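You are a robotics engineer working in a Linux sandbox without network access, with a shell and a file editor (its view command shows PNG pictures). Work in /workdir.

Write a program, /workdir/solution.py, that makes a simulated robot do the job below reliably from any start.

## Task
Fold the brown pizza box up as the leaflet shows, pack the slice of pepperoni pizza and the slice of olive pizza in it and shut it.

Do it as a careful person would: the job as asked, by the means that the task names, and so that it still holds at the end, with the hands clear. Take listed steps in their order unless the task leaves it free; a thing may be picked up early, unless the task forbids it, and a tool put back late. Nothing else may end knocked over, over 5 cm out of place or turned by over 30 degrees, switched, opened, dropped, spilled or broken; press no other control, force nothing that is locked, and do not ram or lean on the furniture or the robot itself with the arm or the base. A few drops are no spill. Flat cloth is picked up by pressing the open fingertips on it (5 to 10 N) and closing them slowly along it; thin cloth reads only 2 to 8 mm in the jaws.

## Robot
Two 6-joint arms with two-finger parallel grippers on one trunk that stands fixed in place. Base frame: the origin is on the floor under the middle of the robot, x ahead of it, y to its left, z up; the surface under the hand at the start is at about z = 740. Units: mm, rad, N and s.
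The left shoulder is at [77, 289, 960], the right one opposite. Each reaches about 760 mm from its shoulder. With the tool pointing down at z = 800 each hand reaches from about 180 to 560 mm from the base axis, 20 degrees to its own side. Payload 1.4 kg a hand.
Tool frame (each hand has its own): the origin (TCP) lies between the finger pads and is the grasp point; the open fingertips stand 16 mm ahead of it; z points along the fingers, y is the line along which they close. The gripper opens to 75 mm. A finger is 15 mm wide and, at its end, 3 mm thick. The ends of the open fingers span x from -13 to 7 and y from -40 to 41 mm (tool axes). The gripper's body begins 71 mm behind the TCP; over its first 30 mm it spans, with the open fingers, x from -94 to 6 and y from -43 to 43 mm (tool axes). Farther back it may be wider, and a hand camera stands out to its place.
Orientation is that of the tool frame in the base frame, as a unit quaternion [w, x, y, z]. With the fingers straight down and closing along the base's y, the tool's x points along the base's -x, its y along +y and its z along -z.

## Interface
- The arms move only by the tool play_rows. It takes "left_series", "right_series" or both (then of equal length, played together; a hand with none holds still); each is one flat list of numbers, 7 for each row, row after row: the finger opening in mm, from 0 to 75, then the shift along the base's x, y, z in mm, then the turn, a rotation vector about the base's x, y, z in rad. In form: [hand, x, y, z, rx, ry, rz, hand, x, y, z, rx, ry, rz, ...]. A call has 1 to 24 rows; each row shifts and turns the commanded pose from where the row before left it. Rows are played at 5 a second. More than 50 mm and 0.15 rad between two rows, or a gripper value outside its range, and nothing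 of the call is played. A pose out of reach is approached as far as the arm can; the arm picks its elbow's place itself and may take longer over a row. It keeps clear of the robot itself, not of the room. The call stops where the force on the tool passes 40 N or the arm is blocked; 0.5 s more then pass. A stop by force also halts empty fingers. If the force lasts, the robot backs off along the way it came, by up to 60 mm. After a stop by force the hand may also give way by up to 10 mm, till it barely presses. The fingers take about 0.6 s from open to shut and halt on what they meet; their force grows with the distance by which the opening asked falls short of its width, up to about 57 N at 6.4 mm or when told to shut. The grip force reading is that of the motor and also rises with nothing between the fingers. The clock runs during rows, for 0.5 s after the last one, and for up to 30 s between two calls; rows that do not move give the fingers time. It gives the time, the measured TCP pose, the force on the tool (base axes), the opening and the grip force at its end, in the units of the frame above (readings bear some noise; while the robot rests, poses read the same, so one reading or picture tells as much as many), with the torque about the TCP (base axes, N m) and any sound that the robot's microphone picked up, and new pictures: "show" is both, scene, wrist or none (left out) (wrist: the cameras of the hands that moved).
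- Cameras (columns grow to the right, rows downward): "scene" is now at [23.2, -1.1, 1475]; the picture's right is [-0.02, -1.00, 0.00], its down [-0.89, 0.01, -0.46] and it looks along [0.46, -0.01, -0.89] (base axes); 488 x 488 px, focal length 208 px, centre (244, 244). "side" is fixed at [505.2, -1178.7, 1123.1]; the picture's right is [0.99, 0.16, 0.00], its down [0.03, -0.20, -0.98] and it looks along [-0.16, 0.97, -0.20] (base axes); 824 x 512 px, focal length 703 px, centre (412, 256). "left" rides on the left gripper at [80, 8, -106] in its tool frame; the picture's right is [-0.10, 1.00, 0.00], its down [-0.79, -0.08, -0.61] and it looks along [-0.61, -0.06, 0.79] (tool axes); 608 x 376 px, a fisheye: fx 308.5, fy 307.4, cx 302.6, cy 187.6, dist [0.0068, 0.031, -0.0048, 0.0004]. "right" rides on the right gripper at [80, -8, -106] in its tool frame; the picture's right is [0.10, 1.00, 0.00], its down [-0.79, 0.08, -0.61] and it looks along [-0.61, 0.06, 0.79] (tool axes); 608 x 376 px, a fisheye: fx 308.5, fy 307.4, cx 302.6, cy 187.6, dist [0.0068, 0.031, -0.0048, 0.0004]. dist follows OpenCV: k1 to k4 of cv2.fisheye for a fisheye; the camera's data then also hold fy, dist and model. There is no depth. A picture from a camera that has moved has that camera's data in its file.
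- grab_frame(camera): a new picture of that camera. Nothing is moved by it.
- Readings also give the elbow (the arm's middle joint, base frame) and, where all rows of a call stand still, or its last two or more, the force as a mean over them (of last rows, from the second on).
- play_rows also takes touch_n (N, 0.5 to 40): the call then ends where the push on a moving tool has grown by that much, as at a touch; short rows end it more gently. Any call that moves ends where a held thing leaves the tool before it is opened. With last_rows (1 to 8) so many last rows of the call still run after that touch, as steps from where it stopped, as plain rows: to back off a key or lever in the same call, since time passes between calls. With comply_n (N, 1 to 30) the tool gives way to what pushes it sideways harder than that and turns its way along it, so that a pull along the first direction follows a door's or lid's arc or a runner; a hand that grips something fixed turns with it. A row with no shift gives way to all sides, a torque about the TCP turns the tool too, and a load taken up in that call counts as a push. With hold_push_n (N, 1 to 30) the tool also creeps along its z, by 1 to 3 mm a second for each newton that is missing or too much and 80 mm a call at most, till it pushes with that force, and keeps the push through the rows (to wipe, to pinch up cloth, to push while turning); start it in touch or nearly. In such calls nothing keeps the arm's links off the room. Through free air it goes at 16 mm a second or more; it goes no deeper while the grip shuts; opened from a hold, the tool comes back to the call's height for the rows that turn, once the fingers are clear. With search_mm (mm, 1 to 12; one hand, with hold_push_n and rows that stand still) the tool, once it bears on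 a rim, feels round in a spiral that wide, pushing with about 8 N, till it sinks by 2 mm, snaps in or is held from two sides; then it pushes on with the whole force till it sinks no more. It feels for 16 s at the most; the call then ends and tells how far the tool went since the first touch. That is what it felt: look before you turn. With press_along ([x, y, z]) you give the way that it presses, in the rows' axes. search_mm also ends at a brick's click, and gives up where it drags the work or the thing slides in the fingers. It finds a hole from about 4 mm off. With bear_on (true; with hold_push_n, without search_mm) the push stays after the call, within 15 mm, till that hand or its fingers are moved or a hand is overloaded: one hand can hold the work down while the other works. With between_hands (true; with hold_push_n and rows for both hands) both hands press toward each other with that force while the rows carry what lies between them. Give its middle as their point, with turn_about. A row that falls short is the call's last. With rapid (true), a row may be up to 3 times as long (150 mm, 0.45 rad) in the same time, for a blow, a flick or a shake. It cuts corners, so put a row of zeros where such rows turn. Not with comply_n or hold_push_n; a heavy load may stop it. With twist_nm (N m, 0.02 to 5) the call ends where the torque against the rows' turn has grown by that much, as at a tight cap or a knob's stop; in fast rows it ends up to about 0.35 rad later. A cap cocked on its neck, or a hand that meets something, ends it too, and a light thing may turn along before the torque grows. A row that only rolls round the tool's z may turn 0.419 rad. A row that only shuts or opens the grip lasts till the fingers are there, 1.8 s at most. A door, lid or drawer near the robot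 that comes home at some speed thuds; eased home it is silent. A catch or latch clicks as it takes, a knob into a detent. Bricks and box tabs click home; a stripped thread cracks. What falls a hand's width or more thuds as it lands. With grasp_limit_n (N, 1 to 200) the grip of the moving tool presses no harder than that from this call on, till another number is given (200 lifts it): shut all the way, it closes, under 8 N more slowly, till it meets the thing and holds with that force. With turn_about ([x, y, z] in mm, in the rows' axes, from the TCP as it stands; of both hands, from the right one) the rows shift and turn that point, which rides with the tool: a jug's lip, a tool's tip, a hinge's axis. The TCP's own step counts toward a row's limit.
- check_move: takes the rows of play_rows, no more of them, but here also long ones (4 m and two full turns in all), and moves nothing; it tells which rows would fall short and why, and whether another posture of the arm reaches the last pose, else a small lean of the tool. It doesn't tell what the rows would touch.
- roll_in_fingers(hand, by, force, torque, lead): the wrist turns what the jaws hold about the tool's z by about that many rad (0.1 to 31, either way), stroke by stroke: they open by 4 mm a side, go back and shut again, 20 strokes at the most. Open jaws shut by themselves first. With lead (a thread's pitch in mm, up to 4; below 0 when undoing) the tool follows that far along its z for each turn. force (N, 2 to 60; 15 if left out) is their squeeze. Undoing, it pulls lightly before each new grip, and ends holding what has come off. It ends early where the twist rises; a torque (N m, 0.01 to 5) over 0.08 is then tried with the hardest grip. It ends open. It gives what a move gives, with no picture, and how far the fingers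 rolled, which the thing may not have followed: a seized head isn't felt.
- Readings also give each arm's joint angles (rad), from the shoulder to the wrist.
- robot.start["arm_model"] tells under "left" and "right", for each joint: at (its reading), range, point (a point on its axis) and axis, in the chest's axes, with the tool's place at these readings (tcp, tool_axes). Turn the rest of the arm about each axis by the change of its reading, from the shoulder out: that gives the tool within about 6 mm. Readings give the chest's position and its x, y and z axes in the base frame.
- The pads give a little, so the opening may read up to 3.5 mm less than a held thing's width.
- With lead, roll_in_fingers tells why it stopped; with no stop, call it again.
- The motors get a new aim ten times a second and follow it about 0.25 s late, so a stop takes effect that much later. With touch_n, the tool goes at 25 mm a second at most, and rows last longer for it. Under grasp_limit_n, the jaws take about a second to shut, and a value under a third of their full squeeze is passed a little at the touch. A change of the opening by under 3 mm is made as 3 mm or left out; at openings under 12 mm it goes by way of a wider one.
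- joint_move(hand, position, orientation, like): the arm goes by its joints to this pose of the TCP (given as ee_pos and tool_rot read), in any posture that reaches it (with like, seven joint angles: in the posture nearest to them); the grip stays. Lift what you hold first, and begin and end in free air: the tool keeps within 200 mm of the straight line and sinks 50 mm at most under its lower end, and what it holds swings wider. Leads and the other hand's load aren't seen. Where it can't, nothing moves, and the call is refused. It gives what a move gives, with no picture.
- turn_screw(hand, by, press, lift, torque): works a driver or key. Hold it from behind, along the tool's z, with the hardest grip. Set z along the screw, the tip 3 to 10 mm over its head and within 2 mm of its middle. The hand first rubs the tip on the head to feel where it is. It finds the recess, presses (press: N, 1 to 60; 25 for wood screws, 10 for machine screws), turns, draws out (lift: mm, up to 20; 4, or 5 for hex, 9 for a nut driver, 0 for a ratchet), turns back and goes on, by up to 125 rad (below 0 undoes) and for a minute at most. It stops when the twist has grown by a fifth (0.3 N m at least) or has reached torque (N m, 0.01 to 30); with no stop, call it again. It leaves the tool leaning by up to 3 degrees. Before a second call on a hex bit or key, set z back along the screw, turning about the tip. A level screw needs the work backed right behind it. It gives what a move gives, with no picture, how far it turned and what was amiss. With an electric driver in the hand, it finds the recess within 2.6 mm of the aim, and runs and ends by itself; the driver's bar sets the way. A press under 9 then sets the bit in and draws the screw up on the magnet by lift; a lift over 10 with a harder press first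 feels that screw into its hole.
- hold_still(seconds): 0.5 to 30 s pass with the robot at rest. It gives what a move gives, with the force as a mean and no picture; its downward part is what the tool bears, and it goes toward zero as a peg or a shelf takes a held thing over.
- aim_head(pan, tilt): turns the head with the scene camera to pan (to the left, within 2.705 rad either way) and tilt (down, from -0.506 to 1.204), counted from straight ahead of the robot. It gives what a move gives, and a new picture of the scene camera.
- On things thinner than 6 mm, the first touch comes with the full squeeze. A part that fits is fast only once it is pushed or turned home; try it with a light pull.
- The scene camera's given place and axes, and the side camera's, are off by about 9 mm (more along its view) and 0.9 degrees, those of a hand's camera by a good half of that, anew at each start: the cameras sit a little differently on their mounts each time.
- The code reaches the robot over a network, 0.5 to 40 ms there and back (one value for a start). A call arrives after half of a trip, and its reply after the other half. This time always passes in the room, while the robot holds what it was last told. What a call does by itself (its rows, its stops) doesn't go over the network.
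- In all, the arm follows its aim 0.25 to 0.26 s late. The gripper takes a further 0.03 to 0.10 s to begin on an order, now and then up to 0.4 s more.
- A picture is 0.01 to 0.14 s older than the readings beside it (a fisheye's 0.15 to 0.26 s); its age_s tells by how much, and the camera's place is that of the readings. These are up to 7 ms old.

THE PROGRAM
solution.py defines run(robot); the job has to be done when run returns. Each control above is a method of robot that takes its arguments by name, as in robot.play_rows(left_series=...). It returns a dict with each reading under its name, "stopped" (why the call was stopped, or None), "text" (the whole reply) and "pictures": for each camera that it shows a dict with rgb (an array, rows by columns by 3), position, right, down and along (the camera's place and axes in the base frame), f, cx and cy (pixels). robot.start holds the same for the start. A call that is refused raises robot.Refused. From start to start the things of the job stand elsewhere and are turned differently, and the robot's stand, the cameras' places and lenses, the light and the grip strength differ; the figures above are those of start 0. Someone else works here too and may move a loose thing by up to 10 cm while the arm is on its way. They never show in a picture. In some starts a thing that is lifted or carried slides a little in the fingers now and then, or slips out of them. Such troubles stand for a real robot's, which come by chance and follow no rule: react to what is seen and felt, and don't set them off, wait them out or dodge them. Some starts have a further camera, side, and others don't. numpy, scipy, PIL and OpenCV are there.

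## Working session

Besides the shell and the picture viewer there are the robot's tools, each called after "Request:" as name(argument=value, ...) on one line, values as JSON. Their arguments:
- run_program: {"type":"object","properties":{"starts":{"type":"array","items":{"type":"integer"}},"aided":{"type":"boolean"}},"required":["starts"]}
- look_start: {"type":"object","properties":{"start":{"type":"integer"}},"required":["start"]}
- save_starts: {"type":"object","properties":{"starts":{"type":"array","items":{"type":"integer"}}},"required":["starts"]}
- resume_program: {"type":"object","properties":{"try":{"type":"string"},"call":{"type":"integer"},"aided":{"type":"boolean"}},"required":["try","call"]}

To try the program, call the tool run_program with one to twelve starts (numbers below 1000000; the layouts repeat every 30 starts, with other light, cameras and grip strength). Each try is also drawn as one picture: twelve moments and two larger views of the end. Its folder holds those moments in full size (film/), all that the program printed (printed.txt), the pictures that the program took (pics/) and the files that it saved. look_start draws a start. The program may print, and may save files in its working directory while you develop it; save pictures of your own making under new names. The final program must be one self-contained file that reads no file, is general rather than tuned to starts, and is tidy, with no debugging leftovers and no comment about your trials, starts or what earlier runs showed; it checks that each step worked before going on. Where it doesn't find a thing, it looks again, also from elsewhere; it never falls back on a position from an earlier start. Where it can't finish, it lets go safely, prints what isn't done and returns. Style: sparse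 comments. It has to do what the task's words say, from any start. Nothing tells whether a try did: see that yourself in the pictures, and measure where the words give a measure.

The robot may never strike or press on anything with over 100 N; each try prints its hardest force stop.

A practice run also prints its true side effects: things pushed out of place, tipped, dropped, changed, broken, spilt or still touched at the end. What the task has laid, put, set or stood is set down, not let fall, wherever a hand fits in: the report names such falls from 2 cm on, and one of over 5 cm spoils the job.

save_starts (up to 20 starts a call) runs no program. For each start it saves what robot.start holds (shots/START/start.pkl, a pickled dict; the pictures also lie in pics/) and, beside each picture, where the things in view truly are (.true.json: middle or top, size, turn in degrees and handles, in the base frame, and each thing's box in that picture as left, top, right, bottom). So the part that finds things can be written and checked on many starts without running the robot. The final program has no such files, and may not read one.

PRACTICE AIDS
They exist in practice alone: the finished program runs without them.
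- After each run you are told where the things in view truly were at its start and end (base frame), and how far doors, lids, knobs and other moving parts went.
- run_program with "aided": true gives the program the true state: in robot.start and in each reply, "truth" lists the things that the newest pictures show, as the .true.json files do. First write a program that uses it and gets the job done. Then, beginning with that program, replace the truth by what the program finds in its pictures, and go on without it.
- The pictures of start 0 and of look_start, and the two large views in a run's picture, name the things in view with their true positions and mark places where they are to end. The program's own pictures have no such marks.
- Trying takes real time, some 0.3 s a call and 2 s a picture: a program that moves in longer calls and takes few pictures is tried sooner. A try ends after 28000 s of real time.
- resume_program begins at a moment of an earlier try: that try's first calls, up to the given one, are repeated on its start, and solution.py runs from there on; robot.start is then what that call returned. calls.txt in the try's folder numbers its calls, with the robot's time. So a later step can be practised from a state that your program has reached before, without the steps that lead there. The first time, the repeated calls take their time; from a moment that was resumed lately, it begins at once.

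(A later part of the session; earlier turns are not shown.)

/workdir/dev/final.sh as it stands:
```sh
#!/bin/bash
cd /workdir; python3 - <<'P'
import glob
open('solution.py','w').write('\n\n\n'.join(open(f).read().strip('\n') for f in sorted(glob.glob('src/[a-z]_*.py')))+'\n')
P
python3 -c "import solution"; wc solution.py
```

Request:
run_program(starts=[308,630,632,638], aided=true)

```text
start 308: the program ran to its end; ended at 1583 s after 723 calls; force stops 0; side effects: none; picture: runs/134_start308/film.png
truly, at the start (base frame, mm): brown pizza box middle [273.0, 264.0, 741.0], turned 13.0 degrees; slice of pepperoni pizza middle [411.0, -168.0, 761.0], turned -115.0 degrees; brown pizza box inside top [272.0, 266.0, 743.0], turned 13.0 degrees; slice of olive pizza middle [438.0, -64.0, 761.0], turned 67.0 degrees; brown pizza box front wall middle [298.0, 151.0, 741.0], turned to -0.0 degrees (shut 90.0, open 0.0); brown pizza box right side middle [381.0, 288.0, 741.0], turned to 0.0 degrees (shut 90.0, open 0.0); brown pizza box wall top middle [304.0, 124.0, 741.0], turned to -0.0 degrees (shut 90.0, open 0.0); brown pizza box right front ear middle [406.0, 173.0, 741.0], turned to -0.0 degrees (shut 90.0, open 0.0); brown pizza box inner wall middle [310.0, 98.0, 741.0], turned to 0.0 degrees (shut 90.0, open 0.0); brown pizza box left side middle [165.0, 240.0, 741.0], turned to 0.0 degrees (shut 90.0, open 0.0); brown pizza box left front ear middle [190.0, 125.0, 741.0], turned to -0.0 degrees (shut 90.0, open 0.0); brown pizza box back wall middle [247.0, 377.0, 741.0], turned to -0.0 degrees (shut 90.0, open 0.0); brown pizza box right back ear middle [355.0, 400.0, 741.0], turned to 0.0 degrees (shut 90.0, open 0.0); brown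 pizza box left back ear middle [140.0, 352.0, 741.0], turned to 0.0 degrees (shut 90.0, open 0.0); wooden serving board middle [425.0, -116.0, 746.0], turned -15.0 degrees; pizza box leaflet middle [651.0, 271.0, 873.0], turned -94.0 degrees
truly, at the end (base frame, mm): brown pizza box middle [288.0, 123.0, 741.0], turned 8.0 degrees; slice of pepperoni pizza middle [329.0, 138.0, 752.0], turned 38.0 degrees; brown pizza box inside top [288.0, 125.0, 743.0], turned 8.0 degrees; slice of olive pizza middle [258.0, 111.0, 752.0], turned -142.0 degrees; brown pizza box back wall middle [276.0, 215.0, 766.0], turned to 88.1 degrees (shut 90.0, open 0.0); brown pizza box left back ear middle [217.0, 203.0, 766.0], turned to 89.4 degrees (shut 90.0, open 0.0); brown pizza box right back ear middle [335.0, 219.0, 766.0], turned to 89.5 degrees (shut 90.0, open 0.0); brown pizza box lid middle [287.0, 130.0, 786.0], turned to 94.1 degrees (shut 90.0, open 0.0); brown pizza box left lid wing middle [206.0, 116.0, 767.0], turned to 89.4 degrees (shut 90.0, open 0.0); brown pizza box right lid wing middle [368.0, 138.0, 767.0], turned to 93.6 degrees (shut 90.0, open 0.0); brown pizza box left side middle [202.0, 112.0, 766.0], turned to 89.5 degrees (shut 90.0, open 0.0); brown pizza box right side middle [374.0, 135.0, 766.0], turned to 89.7 degrees (shut 90.0, open 0.0)
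truly, parts that move: brown pizza box front wall turns from 90 (shut) to 0 (open) degrees: -0 at the start, -0 to 91.3 on the way, 89.4 at the end; brown pizza box right side turns from 90 (shut) to 0 (open) degrees: 0 at the start, 0 to 137.8 on the way, 89.7 at the end; brown pizza box wall top turns from 90 (shut) to 0 (open) degrees: -0 at the start, -0.3 to 97.8 on the way, 90.3 at the end; brown pizza box right front ear turns from 90 (shut) to 0 (open) degrees: -0 at the start, -6 to 169.1 on the way, 89.6 at the end; brown pizza box inner wall turns from 90 (shut) to 0 (open) degrees: 0 at the start, 0 to 111.9 on the way, 88.9 at the end; brown pizza box left side turns from 90 (shut) to 0 (open) degrees: 0 at the start, 0 to 139.9 on the way, 89.5 at the end; brown pizza box left front ear turns from 90 (shut) to 0 (open) degrees: -0 at the start, -9.6 to 171.4 on the way, 89.6 at the end; brown pizza box back wall turns from 90 (shut) to 0 (open) degrees: -0 at the start, -1.1 to 90.5 on the way, 88.1 at the end

start 630: the program ran to its end; ended at 1990 s after 883 calls; force stops 1, the hardest at 40 N; side effects: none; picture: runs/134_start630/film.png
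truly, at the start (base frame, mm): brown pizza box middle [296.0, 130.0, 741.0], turned 28.0 degrees; slice of pepperoni pizza middle [340.0, -265.0, 761.0], turned -134.0 degrees; brown pizza box inside top [295.0, 132.0, 743.0], turned 28.0 degrees; slice of olive pizza middle [399.0, -175.0, 761.0], turned 48.0 degrees; brown pizza box left front ear middle [252.0, -25.0, 741.0], turned to -0.0 degrees (shut 90.0, open 0.0); wooden serving board middle [370.0, -220.0, 746.0], turned -34.0 degrees; brown pizza box inner wall middle [375.0, -21.0, 741.0], turned to 0.0 degrees (shut 90.0, open 0.0); brown pizza box wall top middle [362.0, 3.0, 741.0], turned to -0.0 degrees (shut 90.0, open 0.0); brown pizza box front wall middle [349.0, 27.0, 741.0], turned to -0.0 degrees (shut 90.0, open 0.0); brown pizza box right side middle [394.0, 181.0, 741.0], turned to 0.0 degrees (shut 90.0, open 0.0); brown pizza box left side middle [198.0, 79.0, 741.0], turned to 0.0 degrees (shut 90.0, open 0.0); brown pizza box back wall middle [242.0, 233.0, 741.0], turned to -0.0 degrees (shut 90.0, open 0.0); brown pizza box right front ear middle [448.0, 77.0, 741.0], turned to -0.0 degrees (shut 90.0, open 0.0); brown pizza box right back ear middle [341.0, 283.0, 741.0], turned to 0.0 degrees (shut 90.0, open 0.0); brown pizza box left back ear middle [145.0, 181.0, 741.0], turned to 0.0 degrees (shut 90.0, open 0.0); brown pizza box lid middle [191.0, 331.0, 741.0], turned to -0.0 degrees (shut 90.0, open 0.0)
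truly, at the end (base frame, mm): brown pizza box middle [338.0, 93.0, 741.0], turned -9.0 degrees; slice of pepperoni pizza middle [385.0, 92.0, 752.0], turned 20.0 degrees; brown pizza box inside top [339.0, 94.0, 743.0], turned -9.0 degrees; slice of olive pizza middle [332.0, 60.0, 752.0], turned 51.0 degrees; brown pizza box left back ear middle [294.0, 190.0, 766.0], turned to 89.6 degrees (shut 90.0, open 0.0); brown pizza box back wall middle [353.0, 184.0, 766.0], turned to 87.6 degrees (shut 90.0, open 0.0); wooden serving board middle [370.0, -220.0, 746.0], turned -34.0 degrees; brown pizza box right back ear middle [412.0, 170.0, 766.0], turned to 89.4 degrees (shut 90.0, open 0.0); brown pizza box left lid wing middle [259.0, 111.0, 767.0], turned to 91.9 degrees (shut 90.0, open 0.0); brown pizza box left side middle [253.0, 107.0, 766.0], turned to 89.6 degrees (shut 90.0, open 0.0); brown pizza box lid middle [339.0, 100.0, 786.0], turned to 94.6 degrees (shut 90.0, open 0.0)
truly, parts that move: brown pizza box left front ear turns from 90 (shut) to 0 (open) degrees: -0 at the start, -4.4 to 171.9 on the way, 89.6 at the end; brown pizza box inner wall turns from 90 (shut) to 0 (open) degrees: 0 at the start, 0 to 108.5 on the way, 88.9 at the end; brown pizza box wall top turns from 90 (shut) to 0 (open) degrees: -0 at the start, -0.3 to 98.3 on the way, 90.3 at the end; brown pizza box front wall turns from 90 (shut) to 0 (open) degrees: -0 at the start, -0.1 to 90.9 on the way, 89.4 at the end; brown pizza box right side turns from 90 (shut) to 0 (open) degrees: 0 at the start, 0 to 137.9 on the way, 89.6 at the end; brown pizza box left side turns from 90 (shut) to 0 (open) degrees: 0 at the start, 0 to 137 on the way, 89.6 at the end; brown pizza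 box back wall turns from 90 (shut) to 0 (open) degrees: -0 at the start, -0.4 to 90.5 on the way, 87.6 at the end; brown pizza box right front ear turns from 90 (shut) to 0 (open) degrees: -0 at the start, -6.2 to 167.6 on the way, 89.6 at the end

start 632: the program ran to its end; ended at 1712 s after 785 calls; force stops 0; side effects: none; picture: runs/134_start632/film.png
truly, at the start (base frame, mm): brown pizza box middle [449.0, 195.0, 741.0], turned 1.0 degrees; slice of pepperoni pizza middle [573.0, -222.0, 761.0], turned -144.0 degrees; brown pizza box inside top [449.0, 196.0, 743.0], turned 1.0 degrees; slice of olive pizza middle [647.0, -145.0, 761.0], turned 38.0 degrees; brown pizza box left side middle [338.0, 192.0, 741.0], turned to 0.0 degrees (shut 90.0, open 0.0); brown pizza box left front ear middle [341.0, 75.0, 741.0], turned to -0.0 degrees (shut 90.0, open 0.0); brown pizza box front wall middle [451.0, 79.0, 741.0], turned to -0.0 degrees (shut 90.0, open 0.0); brown pizza box left back ear middle [336.0, 308.0, 741.0], turned to 0.0 degrees (shut 90.0, open 0.0); brown pizza box wall top middle [452.0, 51.0, 741.0], turned to -0.0 degrees (shut 90.0, open 0.0); brown pizza box inner wall middle [452.0, 24.0, 741.0], turned to 0.0 degrees (shut 90.0, open 0.0); brown pizza box back wall middle [447.0, 310.0, 741.0], turned to -0.0 degrees (shut 90.0, open 0.0); brown pizza box right side middle [560.0, 197.0, 741.0], turned to 0.0 degrees (shut 90.0, open 0.0); brown pizza box right front ear middle [562.0, 79.0, 741.0], turned to -0.0 degrees (shut 90.0, open 0.0); brown pizza box left lid wing middle [344.0, 422.0, 741.0], turned to 0.0 degrees (shut 90.0, open 0.0); brown pizza box right back ear middle [557.0, 312.0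, 741.0], turned to 0.0 degrees (shut 90.0, open 0.0); brown pizza box lid middle [445.0, 421.0, 741.0], turned to 0.0 degrees (shut 90.0, open 0.0)
truly, at the end (base frame, mm): brown pizza box middle [423.0, 96.0, 741.0], turned 8.0 degrees; slice of pepperoni pizza middle [387.0, 94.0, 752.0], turned -21.0 degrees; brown pizza box inside top [423.0, 97.0, 743.0], turned 8.0 degrees; slice of olive pizza middle [464.0, 88.0, 752.0], turned 158.0 degrees; brown pizza box left back ear middle [352.0, 175.0, 766.0], turned to 89.5 degrees (shut 90.0, open 0.0); brown pizza box back wall middle [411.0, 187.0, 766.0], turned to 87.5 degrees (shut 90.0, open 0.0); brown pizza box right back ear middle [471.0, 191.0, 766.0], turned to 89.4 degrees (shut 90.0, open 0.0)
truly, parts that move: brown pizza box left side turns from 90 (shut) to 0 (open) degrees: 0 at the start, 0 to 134.5 on the way, 89.6 at the end; brown pizza box left front ear turns from 90 (shut) to 0 (open) degrees: -0 at the start, -0.7 to 172 on the way, 89.6 at the end; brown pizza box front wall turns from 90 (shut) to 0 (open) degrees: -0 at the start, -0 to 91.2 on the way, 89.4 at the end; brown pizza box left back ear turns from 90 (shut) to 0 (open) degrees: 0 at the start, -0.7 to 172 on the way, 89.5 at the end; brown pizza box wall top turns from 90 (shut) to 0 (open) degrees: -0 at the start, -0.2 to 98.3 on the way, 90.2 at the end; brown pizza box inner wall turns from 90 (shut) to 0 (open) degrees: 0 at the start, 0 to 108.9 on the way, 88.9 at the end; brown pizza box back wall turns from 90 (shut) to 0 (open) degrees: -0 at the start, -0.6 to 90.5 on the way, 87.5 at the end; brown pizza box right side turns from 90 (shut) to 0 (open) degrees: 0 at the start, 0 to 136.8 on the way,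 89.9 at the end

start 638: the program ran to its end; ended at 1499 s after 667 calls; force stops 0; side effects: none; picture: runs/134_start638/film.png
truly, at the start (base frame, mm): brown pizza box middle [273.0, 264.0, 741.0], turned 13.0 degrees; slice of pepperoni pizza middle [411.0, -168.0, 761.0], turned -115.0 degrees; brown pizza box inside top [272.0, 266.0, 743.0], turned 13.0 degrees; slice of olive pizza middle [438.0, -64.0, 761.0], turned 67.0 degrees; brown pizza box right side middle [381.0, 288.0, 741.0], turned to 0.0 degrees (shut 90.0, open 0.0); brown pizza box front wall middle [298.0, 151.0, 741.0], turned to -0.0 degrees (shut 90.0, open 0.0); brown pizza box back wall middle [247.0, 377.0, 741.0], turned to -0.0 degrees (shut 90.0, open 0.0); brown pizza box left side middle [165.0, 240.0, 741.0], turned to 0.0 degrees (shut 90.0, open 0.0); brown pizza box wall top middle [304.0, 124.0, 741.0], turned to -0.0 degrees (shut 90.0, open 0.0); brown pizza box right front ear middle [406.0, 174.0, 741.0], turned to -0.0 degrees (shut 90.0, open 0.0); brown pizza box right back ear middle [355.0, 401.0, 741.0], turned to 0.0 degrees (shut 90.0, open 0.0); brown pizza box inner wall middle [310.0, 98.0, 741.0], turned to 0.0 degrees (shut 90.0, open 0.0); brown pizza box left front ear middle [190.0, 125.0, 741.0], turned to -0.0 degrees (shut 90.0, open 0.0); brown pizza box left back ear middle [140.0, 352.0, 741.0], turned to 0.0 degrees (shut 90.0, open 0.0); brown pizza box lid middle [223.0, 485.0, 741.0], turned to 0.0 degrees (shut 90.0, open 0.0); brown pizza box right lid wing middle [321.0, 510.0, 741.0], turned to 0.0 degrees (shut 90.0, open 0.0)
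truly, at the end (base frame, mm): brown pizza box middle [303.0, 126.0, 741.0], turned 3.0 degrees; slice of pepperoni pizza middle [340.0, 140.0, 752.0], turned 33.0 degrees; brown pizza box inside top [303.0, 127.0, 743.0], turned 3.0 degrees; slice of olive pizza middle [303.0, 90.0, 752.0], turned 64.0 degrees; brown pizza box back wall middle [298.0, 218.0, 766.0], turned to 87.6 degrees (shut 90.0, open 0.0); brown pizza box left back ear middle [239.0, 210.0, 766.0], turned to 89.9 degrees (shut 90.0, open 0.0); brown pizza box right back ear middle [358.0, 217.0, 766.0], turned to 89.4 degrees (shut 90.0, open 0.0); brown pizza box lid middle [303.0, 133.0, 786.0], turned to 94.6 degrees (shut 90.0, open 0.0); brown pizza box left lid wing middle [223.0, 126.0, 767.0], turned to 93.8 degrees (shut 90.0, open 0.0); brown pizza box left side middle [217.0, 121.0, 766.0], turned to 89.6 degrees (shut 90.0, open 0.0); brown pizza box right lid wing middle [385.0, 135.0, 767.0], turned to 90.0 degrees (shut 90.0, open 0.0)
truly, parts that move: brown pizza box right side turns from 90 (shut) to 0 (open) degrees: 0 at the start, 0 to 137.2 on the way, 89.8 at the end; brown pizza box front wall turns from 90 (shut) to 0 (open) degrees: -0 at the start, -0 to 90.7 on the way, 89.4 at the end; brown pizza box back wall turns from 90 (shut) to 0 (open) degrees: -0 at the start, -0.6 to 90.5 on the way, 87.6 at the end; brown pizza box left side turns from 90 (shut) to 0 (open) degrees: 0 at the start, 0 to 138.1 on the way, 89.6 at the end; brown pizza box wall top turns from 90 (shut) to 0 (open) degrees: -0 at the start, -0.3 to 98.3 on the way, 90.8 at the end; brown pizza box right front ear turns from 90 (shut) to 0 (open) degrees: -0 at the start, -5.1 to 165.7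 on the way, 89.6 at the end; brown pizza box right back ear turns from 90 (shut) to 0 (open) degrees: 0 at the start, -5 to 170.9 on the way, 89.4 at the end; brown pizza box inner wall turns from 90 (shut) to 0 (open) degrees: 0 at the start, 0 to 100.4 on the way, 88.4 at the end
```

```bash
cd /workdir; for s in 308 630 632 638; do echo == $s; grep -E "^!|survey|  box |END|FINAL|BAD" runs/134_start$s/log.txt | grep -v "heard" | cut -c1-190; done; ls -la --time-style=full-iso runs/134_start*/pics/000_scene.png runs/134_start*/film.png | awk '{print $7,$9}'
```

```text
== 308
    5 survey:2113 l[ -0. 103. 188.] lag[-0.4 -0.1 1.6] w74.9 g0.1 F[1. 0. 1.] |  273 264 741 13.0 0
    10 survey:2113 l[-30. 268. 124.] lag[0.9 2. 2.6] w74.9 g0.1 F[-0. -0. 1.] |  273 264 741 13.0 0
    13 survey:2113 l[ 2. 58. 122.] lag[-2.4 0.5 1.4] w74.9 g0.1 F[1. 0. 0.] |  273 264 741 13.0 0
    17 survey:2113 l[ -1. -76. 78.] lag[1.2 0.6 1.4] w74.9 g0.1 F[-1. 2. 0.] |  273 264 741 13.0 0
    20 survey:2113 l[23. 81. 77.] lag[6.9 1.3 0.5] w74.9 g0.0 F[-0. -0. -1.] |  273 264 741 13.0 0
    23 survey:2113 l[-10. 125. 90.] lag[0.4 0.8 0.4] w74.9 g0.1 F[ 1. -0. -0.] |  273 264 741 13.0 0
    27 survey:2113 r[ -0. -219. 163.] lag[ 1.6 -1. 2.7] w74.9 g0.0 F[-2. -2. -1.] |  273 264 741 13.0 0
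    31 survey:2113 r[-25. 60. 115.] lag[-1.5 0.3 7.4] w74.9 g0.1 F[-2. -3. -0.] |  273 264 741 13.0 0
    34 survey:2113 r[-29. -58. 77.] lag[1.6 4. 4.4] w74.9 g0.0 F[ 2. 2. -0.] |  273 264 741 13.0 0
    37 survey:2113 r[-34. -32. 109.] lag[-0.5 1. 4. ] w74.9 g0.0 F[ 2. 2. -0.] |  273 264 741 13.0 0
    40 survey:2113 r[ -45. -141. 69.] lag[2.1 1.5 4.9] w74.9 g0.0 F[ 1. 1. -1.] |  273 264 741 13.0 0
    44 survey:2113 r[-11. -60. 84.] lag[-0.1 2. 3.4] w74.9 g0.0 F[-2. -3. -0.] |  273 264 741 13.0 0
  survey True
  box [288.5 257.2  11.4] board [ 430.4 -122.9  164.5] leaflet [704.8 250.2 843.2] edge 208.0 [-1.  0.  0.]
  L193 r ok0.82 e[-7.4 -6.7  0.7] s+=75-1 fe+=-0+1 BAD
  L338 r NO0.20 e[ -0.4 -10.5  -1.4] front=87+2 BAD
! 357 stopped in row 4 (right hand): the held thing left the tool; the commanded pose is now the measured one
! 360 stopped in row 20 (right hand): the held thing left the tool; the commanded pose is now the measured one
! 364 stopped in row 7 (right hand): the held thing left the tool; the commanded pose is now the measured one
! 367 stopped in row 12 (right hand): the held thing left the tool; the commanded pose is now the measured one
! 370 stopped in row 11 (right hand): the held thing left the tool; the commanded pose is now the measured one
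  L388 l ok0.71 e[ 1.9 -3.2  0.2] top=79+11 inner=100-10 BAD
END done 722 1582.9
FINAL s+=90 fe+=90 be+=90 s-=90 fe-=90 be-=89 front=91 top=90 inner=89 w+=94 w-=89 flap=86 back=88 lid=94
== 630
    5 survey:2113 l[ 38. 302. 169.] lag[ 2. -0.2 0.5] w75.1 g0.1 F[1. 0. 0.] |  296 130 741 28.0 0
    9 survey:2113 l[-37. -31. 82.] lag[ 2.3 -2.9 1.1] w75.1 g0.1 F[0. 0. 1.] |  296 130 741 28.0 0
    12 survey:2113 l[ 63. 160. 126.] lag[-1.5 -0.8 -0.5] w75.1 g0.0 F[-1. -1. 0.] |  296 130 741 28.0 0
    17 survey:2113 l[-30. -10. 125.] lag[ 1.7 -0.1 0.9] w75.1 g0.1 F[1. 2. 0.] |  296 130 741 28.0 0
    21 survey:2113 l[ 8. 195. 88.] lag[ 2.5 -0.9 0.2] w75.1 g0.1 F[ 1. -1. -0.] |  296 130 741 28.0 0
    24 survey:2113 l[ 25. 147. 140.] lag[ 2.5 -1. 0.3] w75.1 g0.1 F[ 1. -1. 0.] |  296 130 741 28.0 0
    28 survey:2113 r[ -23. -212. 166.] lag[-2.6 -1.5 2. ] w75.1 g0.1 F[-2. 0. -1.] |  296 130 741 28.0 0
    32 survey:2113 r[ -7. 112. 86.] lag[ 1.7 -2. 2.5] w75.1 g0.1 F[-3. -2. 0.] |  296 130 741 28.0 0
    35 survey:2113 r[-43. -59. 72.] lag[3.1 2.2 4.4] w75.1 g0.2 F[ 1. 0. -1.] |  296 130 741 28.0 0
    38 survey:2113 r[-36. 43. 82.] lag[2.5 0.1 2.3] w75.1 g0.2 F[-2. -2. -0.] |  296 130 741 28.0 0
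    41 survey:2113 r[ -26. -117. 84.] lag[1.7 0.6 2.6] w75.1 g0.0 F[ 1. 1. -0.] |  296 130 741 28.0 0
    44 survey:2113 r[ 6. -42. 89.] lag[0.9 1.4 2.1] w75.1 g0.1 F[-2. -2. -0.] |  296 130 741 28.0 0
  survey True
  box [298.8 135.   28.8] board [ 374.2 -207.7  147.5] leaflet [689.2 191.1 843.2] edge 174.0 [-1.  0.  0.]
! 182 stopped in row 10 (left hand): the force on the tool passed its limit at 40 N (the readings are from after the
! 184 FAILED stopped in row 10 (left hand): the force on the to raise_side:2860 crease:2211 stroke:2251 play:2938 play:1198
! 433 stopped in row 8 (right hand): the held thing left the tool; the commanded pose is now the measured one
  L451 l ok0.57 e[-0.9  2.9  0.3] top=80+11 inner=100-9 BAD
  L472 l ok0.78 e[-2.4  3.   0.2] w+=6-11 BAD
  L478 l ok0.72 e[-1.2  2.6  0.6] w+=13-15 BAD
! 628 right hand out of reach, approached as far as the arm can row 2 (row 2: the arm would meet the robot's body; short by 22.0 mm and 0.035 rad)
! 631 right hand out of reach, approached as far as the arm can row 14 (row 14: the arm would meet the robot's body; short by 7.0 mm and 0.017 rad)
END done 882 1989.5
FINAL s+=89 fe+=90 be+=89 s-=90 fe-=90 be-=90 front=90 top=90 inner=89 w+=91 w-=92 flap=85 back=88 lid=95
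== 632
    5 survey:2113 l[-48. 155. 188.] lag[3.3 3.3 2.2] w75.0 g0.0 F[-2. 0. -1.] |  449 195 741 1.0 0
    8 survey:2113 l[-42. -0. 72.] lag[ 2.9 -1.3 4. ] w75.0 g0.2 F[ 1. 1. -1.] |  449 195 741 1.0 0
    12 survey:2113 l[-52. 60. 73.] lag[ 3.4 -1.7 2.4] w75.0 g0.0 F[ 1. 0. -0.] |  449 195 741 1.0 0
    16 survey:2113 l[ 4. 197. 88.] lag[2.1 1.7 2.3] w75.0 g0.0 F[-2. -1. 0.] |  449 195 741 1.0 0
    20 survey:2113 l[-13. 79. 70.] lag[3.2 0.9 2.4] w75.0 g0.1 F[-2. 1. -0.] |  449 195 741 1.0 0
    23 survey:2113 l[-12. 97. 73.] lag[ 2.8 -0.9 2.3] w75.0 g0.1 F[ 2. 1. -1.] |  449 195 741 1.0 0
    27 survey:2113 r[ -40. -204. 167.] lag[ 1.3 -0.1 3.2] w75.0 g0.0 F[-2. -2. -0.] |  449 195 741 1.0 0
    30 survey:2113 r[-37. 58. 113.] lag[ 4. -2.3 4.9] w75.0 g0.0 F[-2. -3. -0.] |  449 195 741 1.0 0
    34 survey:2113 r[ -8. -75. 72.] lag[0.6 0.8 4.5] w75.0 g0.1 F[ 2. 2. -1.] |  449 195 741 1.0 0
    37 survey:2113 r[-44. 19. 69.] lag[3.6 0.6 4.8] w75.0 g0.1 F[ 1. 2. -1.] |  449 195 741 1.0 0
    40 survey:2113 r[ -40. -108. 80.] lag[ 1. -0.4 2. ] w75.0 g0.0 F[-2. -2. 0.] |  449 195 741 1.0 0
    44 survey:2113 r[-28. -77. 71.] lag[0.6 2.1 3.5] w75.0 g0.2 F[ 1. 2. -1.] |  449 195 741 1.0 0
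  survey True
  box [462.6 189.3   0.3] board [ 614.9 -191.2  134.1] leaflet [835.9 317.5 843.2] edge 308.0 [-1.  0.  0.]
! 392 stopped in row 24 (right hand): the held thing left the tool; the commanded pose is now the measured one
! 395 stopped in row 12 (right hand): the held thing left the tool; the commanded pose is now the measured one
! 398 stopped in row 12 (right hand): the held thing left the tool; the commanded pose is now the measured one
! 401 stopped in row 12 (right hand): the held thing left the tool; the commanded pose is now the measured one
! 405 stopped in row 11 (right hand): the held thing left the tool; the commanded pose is now the measured one
  L422 l ok0.61 e[-2.2  1.2  0.1] top=79+11 inner=100-10 BAD
! 606 stopped in row 5 (right hand): the held thing left the tool; the commanded pose is now the measured one
! 608 FAILED stopped in row 5 (right hand): the held thing left pack:2578 serve:2626 ferry:2974 ferry:2669 play:2938 play:1198
END done 784 1712.2
FINAL s-=88 s+=90 fe+=90 be+=89 fe-=90 be-=90 front=90 top=90 inner=89 w+=94 w-=90 flap=85 back=88 lid=94
== 638
    5 survey:2113 l[ 0. 104. 190.] lag[-0.7 -1.1 0.1] w75.1 g0.1 F[1. 0. 1.] |  273 264 741 13.0 0
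    10 survey:2113 l[-30. 268. 125.] lag[0.5 1.9 1.7] w75.1 g0.0 F[0. 0. 1.] |  273 264 741 13.0 0
    13 survey:2113 l[ 17. 100. 82.] lag[1.8 1.6 0.6] w75.1 g0.0 F[ 1. -0. -0.] |  273 264 741 13.0 0
    17 survey:2113 l[ 0. -77. 78.] lag[-0.1 1.6 0.4] w75.1 g0.0 F[-1. 1. 1.] |  273 264 741 13.0 0
    20 survey:2113 l[26. 82. 78.] lag[ 3.7 0.5 -0.2] w75.1 g0.1 F[ 1. 0. -1.] |  273 264 741 13.0 0
    23 survey:2113 l[-12. 129. 90.] lag[1.1 0.9 0.4] w75.1 g0.0 F[ 1. 0. -0.] |  273 264 741 13.0 0
    27 survey:2113 r[ -1. -219. 163.] lag[ 2.2 -1.2 2.6] w75.1 g0.0 F[-2. -2. -1.] |  273 264 741 13.0 0
    31 survey:2113 r[-24. 61. 119.] lag[-2.5 -1.4 3. ] w75.1 g0.1 F[-2. -2. 0.] |  273 264 741 13.0 0
    34 survey:2113 r[-30. -58. 78.] lag[1.8 4.1 3.5] w75.1 g0.1 F[ 1. 1. -0.] |  273 264 741 13.0 0
    37 survey:2113 r[-35. -33. 110.] lag[0.5 1.4 3. ] w75.1 g0.1 F[ 2. 2. -0.] |  273 264 741 13.0 0
    40 survey:2113 r[ -45. -141. 72.] lag[2.4 1.5 2.7] w75.1 g0.1 F[ 2. 1. -1.] |  273 264 741 13.0 0
    44 survey:2113 r[-13. -60. 84.] lag[1.6 2. 3.4] w75.1 g0.0 F[-1. -2. -1.] |  273 264 741 13.0 0
  survey True
  box [288.1 257.1  11.5] board [ 430.4 -122.9  164.5] leaflet [706.  256.5 843.2] edge 171.0 [-1.  0.  0.]
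! 324 stopped in row 8 (right hand): the held thing left the tool; the commanded pose is now the measured one
! 327 stopped in row 12 (right hand): the held thing left the tool; the commanded pose is now the measured one
! 331 stopped in row 14 (right hand): the held thing left the tool; the commanded pose is now the measured one
! 463 right hand out of reach, approached as far as the arm can row 1 (row 1: the arm would meet the robot's body; short by 14.0 mm and 0.017 rad)
! 466 right hand out of reach, approached as far as the arm can row 7 (row 7: the arm would meet the robot's body; short by 3.0 mm and 0.0 rad)
END done 666 1499.0
FINAL s+=90 fe+=89 be+=89 s-=90 fe-=90 be-=90 front=90 top=91 inner=88 w+=90 w-=94 flap=86 back=88 lid=95
00:00:00.000000000 runs/134_start308/film.png
00:00:00.000000000 runs/134_start308/pics/000_scene.png
00:00:00.000000000 runs/134_start630/film.png
00:00:00.000000000 runs/134_start630/pics/000_scene.png
00:00:00.000000000 runs/134_start632/film.png
00:00:00.000000000 runs/134_start632/pics/000_scene.png
00:00:00.000000000 runs/134_start638/film.png
00:00:00.000000000 runs/134_start638/pics/000_scene.png
```

```bash
cd /workdir && dev/final.sh && python3 dev/lint.py && cp solution.py old/final4.py && rm -rf old/src_135 && cp -r src old/src_135 && diff old/final3.py solution.py; wc -l solution.py
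```

```text
  2895  15701 132429 solution.py
attrs never read []
{100: 0, 105: 0, 110: 0, 115: 0, 120: 0}
503a504
>     """Places at which the box may lie by its colour, and their marks, the likeliest first."""
512c513,516
<     return best_place(contrast(view, view.brown, inner, outer), seeds, vec(12, 12, 0.07))
---
>     for _ in range(6):
>         place, mark = best_place(contrast(view, view.brown, inner, outer), seeds, vec(12, 12, 0.07))
>         yield vec(*place[:2], wrap(place[2])), mark
>         seeds = seeds[apart(seeds, place) > 90]
963a968,978
>     def confirm(self, view, place):
>         """Where near a place the box's edges fit the picture; None if they don't."""
>         before = self.x, self.cov
>         self.adopt(np.r_[place, self.x[3:]], self.cov.copy())
>         self.loosen(15)
>         _, good = self.update(view, place)
>         found = self.place if self.quality(view, good) > 0.55 else None
>         self.adopt(*before)
>         self.aim(view)
>         return found
> 
2049,2052c2064,2071
<             scene = self.picture("scene")
<             place, mark = find_box(scene, self.box.folds)
<             if mark > 0.33:
<                 return scene, vec(*place[:2], wrap(place[2]))
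---
>             scene, likely = self.picture("scene"), []
>             for place, mark in find_box(scene, self.box.folds):
>                 found = self.box.confirm(scene, place)
>                 if found is not None:
>                     return scene, found
>                 likely += [place] * int(mark > 0.33)
>             if likely:
>                 return scene, likely[0]
2895 solution.py
```

Request:
run_program(starts=[312,313,314,315,316,317,318,319,320,321,322,323])

```text
start 312: the program ran to its end; ended at 1878 s after 878 calls; force stops 0; side effects: none; picture: runs/135_start312/film.png
truly, at the start (base frame, mm): brown pizza box middle [303.0, 166.0, 741.0], turned -33.0 degrees; slice of pepperoni pizza middle [300.0, -140.0, 761.0], turned -172.0 degrees; brown pizza box inside top [304.0, 167.0, 743.0], turned -33.0 degrees; slice of olive pizza middle [401.0, -106.0, 761.0], turned 10.0 degrees; brown pizza box back wall middle [365.0, 263.0, 741.0], turned to -0.0 degrees (shut 90.0, open 0.0); wooden serving board middle [351.0, -123.0, 746.0], turned -72.0 degrees; brown pizza box right side middle [396.0, 106.0, 741.0], turned to 0.0 degrees (shut 90.0, open 0.0); brown pizza box right back ear middle [458.0, 203.0, 741.0], turned to 0.0 degrees (shut 90.0, open 0.0); brown pizza box left side middle [210.0, 225.0, 741.0], turned to 0.0 degrees (shut 90.0, open 0.0); brown pizza box left back ear middle [272.0, 322.0, 741.0], turned to 0.0 degrees (shut 90.0, open 0.0); brown pizza box right front ear middle [333.0, 7.0, 741.0], turned to -0.0 degrees (shut 90.0, open 0.0); brown pizza box lid middle [425.0, 356.0, 741.0], turned to 0.0 degrees (shut 90.0, open 0.0); brown pizza box front wall middle [240.0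, 68.0, 741.0], turned to -0.0 degrees (shut 90.0, open 0.0); brown pizza box right lid wing middle [511.0, 305.0, 741.0], turned to 0.0 degrees (shut 90.0, open 0.0); brown pizza box inner wall middle [211.0, 22.0, 741.0], turned to 0.0 degrees (shut 90.0, open 0.0); brown pizza box wall top middle [226.0, 45.0, 741.0], turned to -0.0 degrees (shut 90.0, open 0.0)
truly, at the end (base frame, mm): brown pizza box middle [332.0, 110.0, 741.0], turned 5.0 degrees; slice of pepperoni pizza middle [326.0, 77.0, 752.0], turned 65.0 degrees; brown pizza box inside top [331.0, 112.0, 743.0], turned 5.0 degrees; slice of olive pizza middle [370.0, 125.0, 752.0], turned 34.0 degrees; brown pizza box left back ear middle [265.0, 193.0, 766.0], turned to 89.5 degrees (shut 90.0, open 0.0); brown pizza box back wall middle [324.0, 203.0, 766.0], turned to 87.5 degrees (shut 90.0, open 0.0); brown pizza box right back ear middle [384.0, 203.0, 766.0], turned to 89.4 degrees (shut 90.0, open 0.0); brown pizza box lid middle [331.0, 117.0, 786.0], turned to 94.7 degrees (shut 90.0, open 0.0); brown pizza box left lid wing middle [250.0, 108.0, 767.0], turned to 92.2 degrees (shut 90.0, open 0.0); brown pizza box left side middle [245.0, 103.0, 766.0], turned to 89.6 degrees (shut 90.0, open 0.0); wooden serving board middle [351.0, -123.0, 746.0], turned -72.0 degrees; brown pizza box right lid wing middle [413.0, 122.0, 767.0], turned to 90.6 degrees (shut 90.0, open 0.0); brown pizza box right side middle [418.0, 118.0, 766.0], turned to 89.7 degrees (shut 90.0, open 0.0)
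truly, parts that move: brown pizza box back wall turns from 90 (shut) to 0 (open) degrees: -0 at the start, -0.5 to 90.5 on the way, 87.5 at the end; brown pizza box right side turns from 90 (shut) to 0 (open) degrees: 0 at the start, 0 to 137.4 on the way, 89.7 at the end; brown pizza box right back ear turns from 90 (shut) to 0 (open) degrees: 0 at the start, -5.4 to 172 on the way, 89.4 at the end; brown pizza box left side turns from 90 (shut) to 0 (open) degrees: 0 at the start, 0 to 136.9 on the way, 89.6 at the end; brown pizza box left back ear turns from 90 (shut) to 0 (open) degrees: 0 at the start, -4.4 to 172 on the way, 89.5 at the end; brown pizza box right front ear turns from 90 (shut) to 0 (open) degrees: -0 at the start, -5.4 to 172 on the way, 89.6 at the end; brown pizza box lid turns from 90 (shut) to 0 (open) degrees: 0 at the start, -6.5 to 94.7 on the way, 94.7 at the end; brown pizza box front wall turns from 90 (shut) to 0 (open) degrees: -0 at the start, -0 to 90.6 on the way, 89.4 at the end
Trouble: the crease doesn't take
Trouble: the crease doesn't take
Trouble: the crease doesn't take
The box is folded, packed and shut.

start 313: the program ran to its end; ended at 1579 s after 703 calls; force stops 1, the hardest at 40 N; side effects: none; picture: runs/135_start313/film.png
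truly, at the start (base frame, mm): brown pizza box middle [407.0, 174.0, 741.0], turned 21.0 degrees; slice of pepperoni pizza middle [371.0, -225.0, 761.0], turned -85.0 degrees; brown pizza box inside top [406.0, 176.0, 743.0], turned 21.0 degrees; slice of olive pizza middle [342.0, -122.0, 761.0], turned 97.0 degrees; wooden serving board middle [357.0, -174.0, 746.0], turned 15.0 degrees; brown pizza box left front ear middle [347.0, 25.0, 741.0], turned to -0.0 degrees (shut 90.0, open 0.0); brown pizza box left side middle [304.0, 134.0, 741.0], turned to 0.0 degrees (shut 90.0, open 0.0); brown pizza box inner wall middle [469.0, 16.0, 741.0], turned to 0.0 degrees (shut 90.0, open 0.0); brown pizza box wall top middle [459.0, 41.0, 741.0], turned to -0.0 degrees (shut 90.0, open 0.0); brown pizza box left back ear middle [262.0, 241.0, 741.0], turned to 0.0 degrees (shut 90.0, open 0.0); brown pizza box front wall middle [449.0, 67.0, 741.0], turned to -0.0 degrees (shut 90.0, open 0.0); brown pizza box back wall middle [364.0, 282.0, 741.0], turned to -0.0 degrees (shut 90.0, open 0.0); brown pizza box left lid wing middle [229.0, 351.0, 741.0], turned to 0.0 degrees (shut 90.0, open 0.0); brown pizza box lid middle [324.0, 385.0, 741.0], turned to 0.0 degrees (shut 90.0, open 0.0); brown pizza box right side middle [510.0, 215.0, 741.0], turned to 0.0 degrees (shut 90.0, open 0.0); brown pizza box right back ear middle [467.0, 322.0, 741.0], turned to 0.0 degrees (shut 90.0, open 0.0)
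truly, at the end (base frame, mm): brown pizza box middle [345.0, 97.0, 741.0], turned 8.0 degrees; slice of pepperoni pizza middle [384.0, 106.0, 752.0], turned 39.0 degrees; brown pizza box inside top [345.0, 98.0, 743.0], turned 8.0 degrees; slice of olive pizza middle [316.0, 78.0, 752.0], turned -140.0 degrees; brown pizza box left back ear middle [274.0, 176.0, 766.0], turned to 89.4 degrees (shut 90.0, open 0.0); brown pizza box back wall middle [333.0, 188.0, 766.0], turned to 87.6 degrees (shut 90.0, open 0.0); brown pizza box right back ear middle [392.0, 193.0, 766.0], turned to 89.6 degrees (shut 90.0, open 0.0); wooden serving board middle [357.0, -174.0, 746.0], turned 15.0 degrees; brown pizza box lid middle [344.0, 104.0, 786.0], turned to 94.6 degrees (shut 90.0, open 0.0); brown pizza box left lid wing middle [264.0, 90.0, 767.0], turned to 92.9 degrees (shut 90.0, open 0.0); brown pizza box left side middle [260.0, 85.0, 766.0], turned to 89.6 degrees (shut 90.0, open 0.0)
truly, parts that move: brown pizza box left front ear turns from 90 (shut) to 0 (open) degrees: -0 at the start, -4 to 167.2 on the way, 89.6 at the end; brown pizza box left side turns from 90 (shut) to 0 (open) degrees: 0 at the start, 0 to 136.7 on the way, 89.6 at the end; brown pizza box inner wall turns from 90 (shut) to 0 (open) degrees: 0 at the start, 0 to 101.1 on the way, 88.8 at the end; brown pizza box wall top turns from 90 (shut) to 0 (open) degrees: -0 at the start, -0.3 to 98.1 on the way, 90.3 at the end; brown pizza box left back ear turns from 90 (shut) to 0 (open) degrees: 0 at the start, -4 to 172 on the way, 89.4 at the end; brown pizza box front wall turns from 90 (shut) to 0 (open) degrees: -0 at the start, -0 to 90.8 on the way, 89.4 at the end; brown pizza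 box back wall turns from 90 (shut) to 0 (open) degrees: -0 at the start, -0.6 to 90.5 on the way, 87.6 at the end; brown pizza box left lid wing turns from 90 (shut) to 0 (open) degrees: 0 at the start, 0 to 172 on the way, 92.9 at the end
Trouble: stopped in row 24 (left hand): the force on the tool passed its limit at 40 N (the readings are from after the stop); the commanded pose is now the measured one
The box is folded, packed and shut.

start 314: the program ran to its end; ended at 1598 s after 732 calls; force stops 0; side effects: none; picture: runs/135_start314/film.png
truly, at the start (base frame, mm): brown pizza box middle [345.0, 243.0, 741.0], turned -6.0 degrees; slice of pepperoni pizza middle [351.0, -73.0, 761.0], turned 98.0 degrees; brown pizza box inside top [345.0, 245.0, 743.0], turned -6.0 degrees; slice of olive pizza middle [384.0, -175.0, 761.0], turned -80.0 degrees; wooden serving board middle [367.0, -124.0, 746.0], turned -162.0 degrees; brown pizza box inner wall middle [328.0, 74.0, 741.0], turned to 0.0 degrees (shut 90.0, open 0.0); brown pizza box front wall middle [334.0, 128.0, 741.0], turned to -0.0 degrees (shut 90.0, open 0.0); brown pizza box wall top middle [331.0, 101.0, 741.0], turned to -0.0 degrees (shut 90.0, open 0.0); brown pizza box left side middle [235.0, 254.0, 741.0], turned to 0.0 degrees (shut 90.0, open 0.0); brown pizza box right side middle [455.0, 232.0, 741.0], turned to 0.0 degrees (shut 90.0, open 0.0); brown pizza box left front ear middle [223.0, 137.0, 741.0], turned to -0.0 degrees (shut 90.0, open 0.0); brown pizza box back wall middle [357.0, 358.0, 741.0], turned to -0.0 degrees (shut 90.0, open 0.0); brown pizza box right front ear middle [443.0, 115.0, 741.0], turned to -0.0 degrees (shut 90.0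, open 0.0); brown pizza box left back ear middle [247.0, 369.0, 741.0], turned to 0.0 degrees (shut 90.0, open 0.0); brown pizza box right back ear middle [467.0, 346.0, 741.0], turned to 0.0 degrees (shut 90.0, open 0.0); brown pizza box lid middle [368.0, 468.0, 741.0], turned to 0.0 degrees (shut 90.0, open 0.0)
truly, at the end (base frame, mm): brown pizza box middle [311.0, 123.0, 741.0], turned -3.0 degrees; slice of pepperoni pizza middle [278.0, 115.0, 752.0], turned -152.0 degrees; brown pizza box inside top [311.0, 125.0, 743.0], turned -3.0 degrees; slice of olive pizza middle [351.0, 124.0, 752.0], turned 27.0 degrees; brown pizza box left back ear middle [256.0, 214.0, 766.0], turned to 89.5 degrees (shut 90.0, open 0.0); brown pizza box back wall middle [316.0, 215.0, 766.0], turned to 87.5 degrees (shut 90.0, open 0.0); brown pizza box right back ear middle [375.0, 208.0, 765.0], turned to 89.5 degrees (shut 90.0, open 0.0); brown pizza box lid middle [312.0, 130.0, 786.0], turned to 94.7 degrees (shut 90.0, open 0.0); brown pizza box left lid wing middle [230.0, 132.0, 767.0], turned to 92.0 degrees (shut 90.0, open 0.0); brown pizza box left side middle [225.0, 128.0, 766.0], turned to 89.6 degrees (shut 90.0, open 0.0); brown pizza box right lid wing middle [393.0, 123.0, 767.0], turned to 90.1 degrees (shut 90.0, open 0.0)
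truly, parts that move: brown pizza box inner wall turns from 90 (shut) to 0 (open) degrees: 0 at the start, 0 to 109.1 on the way, 89.3 at the end; brown pizza box front wall turns from 90 (shut) to 0 (open) degrees: -0 at the start, -0.1 to 90.9 on the way, 89.4 at the end; brown pizza box wall top turns from 90 (shut) to 0 (open) degrees: -0 at the start, -0.3 to 98.5 on the way, 89.9 at the end; brown pizza box left side turns from 90 (shut) to 0 (open) degrees: 0 at the start, 0 to 134.3 on the way, 89.6 at the end; brown pizza box right side turns from 90 (shut) to 0 (open) degrees: 0 at the start, 0 to 138.7 on the way, 90.6 at the end; brown pizza box left front ear turns from 90 (shut) to 0 (open) degrees: -0 at the start, -0.4 to 167.4 on the way, 89.6 at the end; brown pizza box back wall turns from 90 (shut) to 0 (open) degrees: -0 at the start, -0.6 to 90.5 on the way, 87.5 at the end; brown pizza box right front ear turns from 90 (shut) to 0 (open) degrees: -0 at the start, -7.2 to 171.1 on the way, 89.6 at the end
The box is folded, packed and shut.

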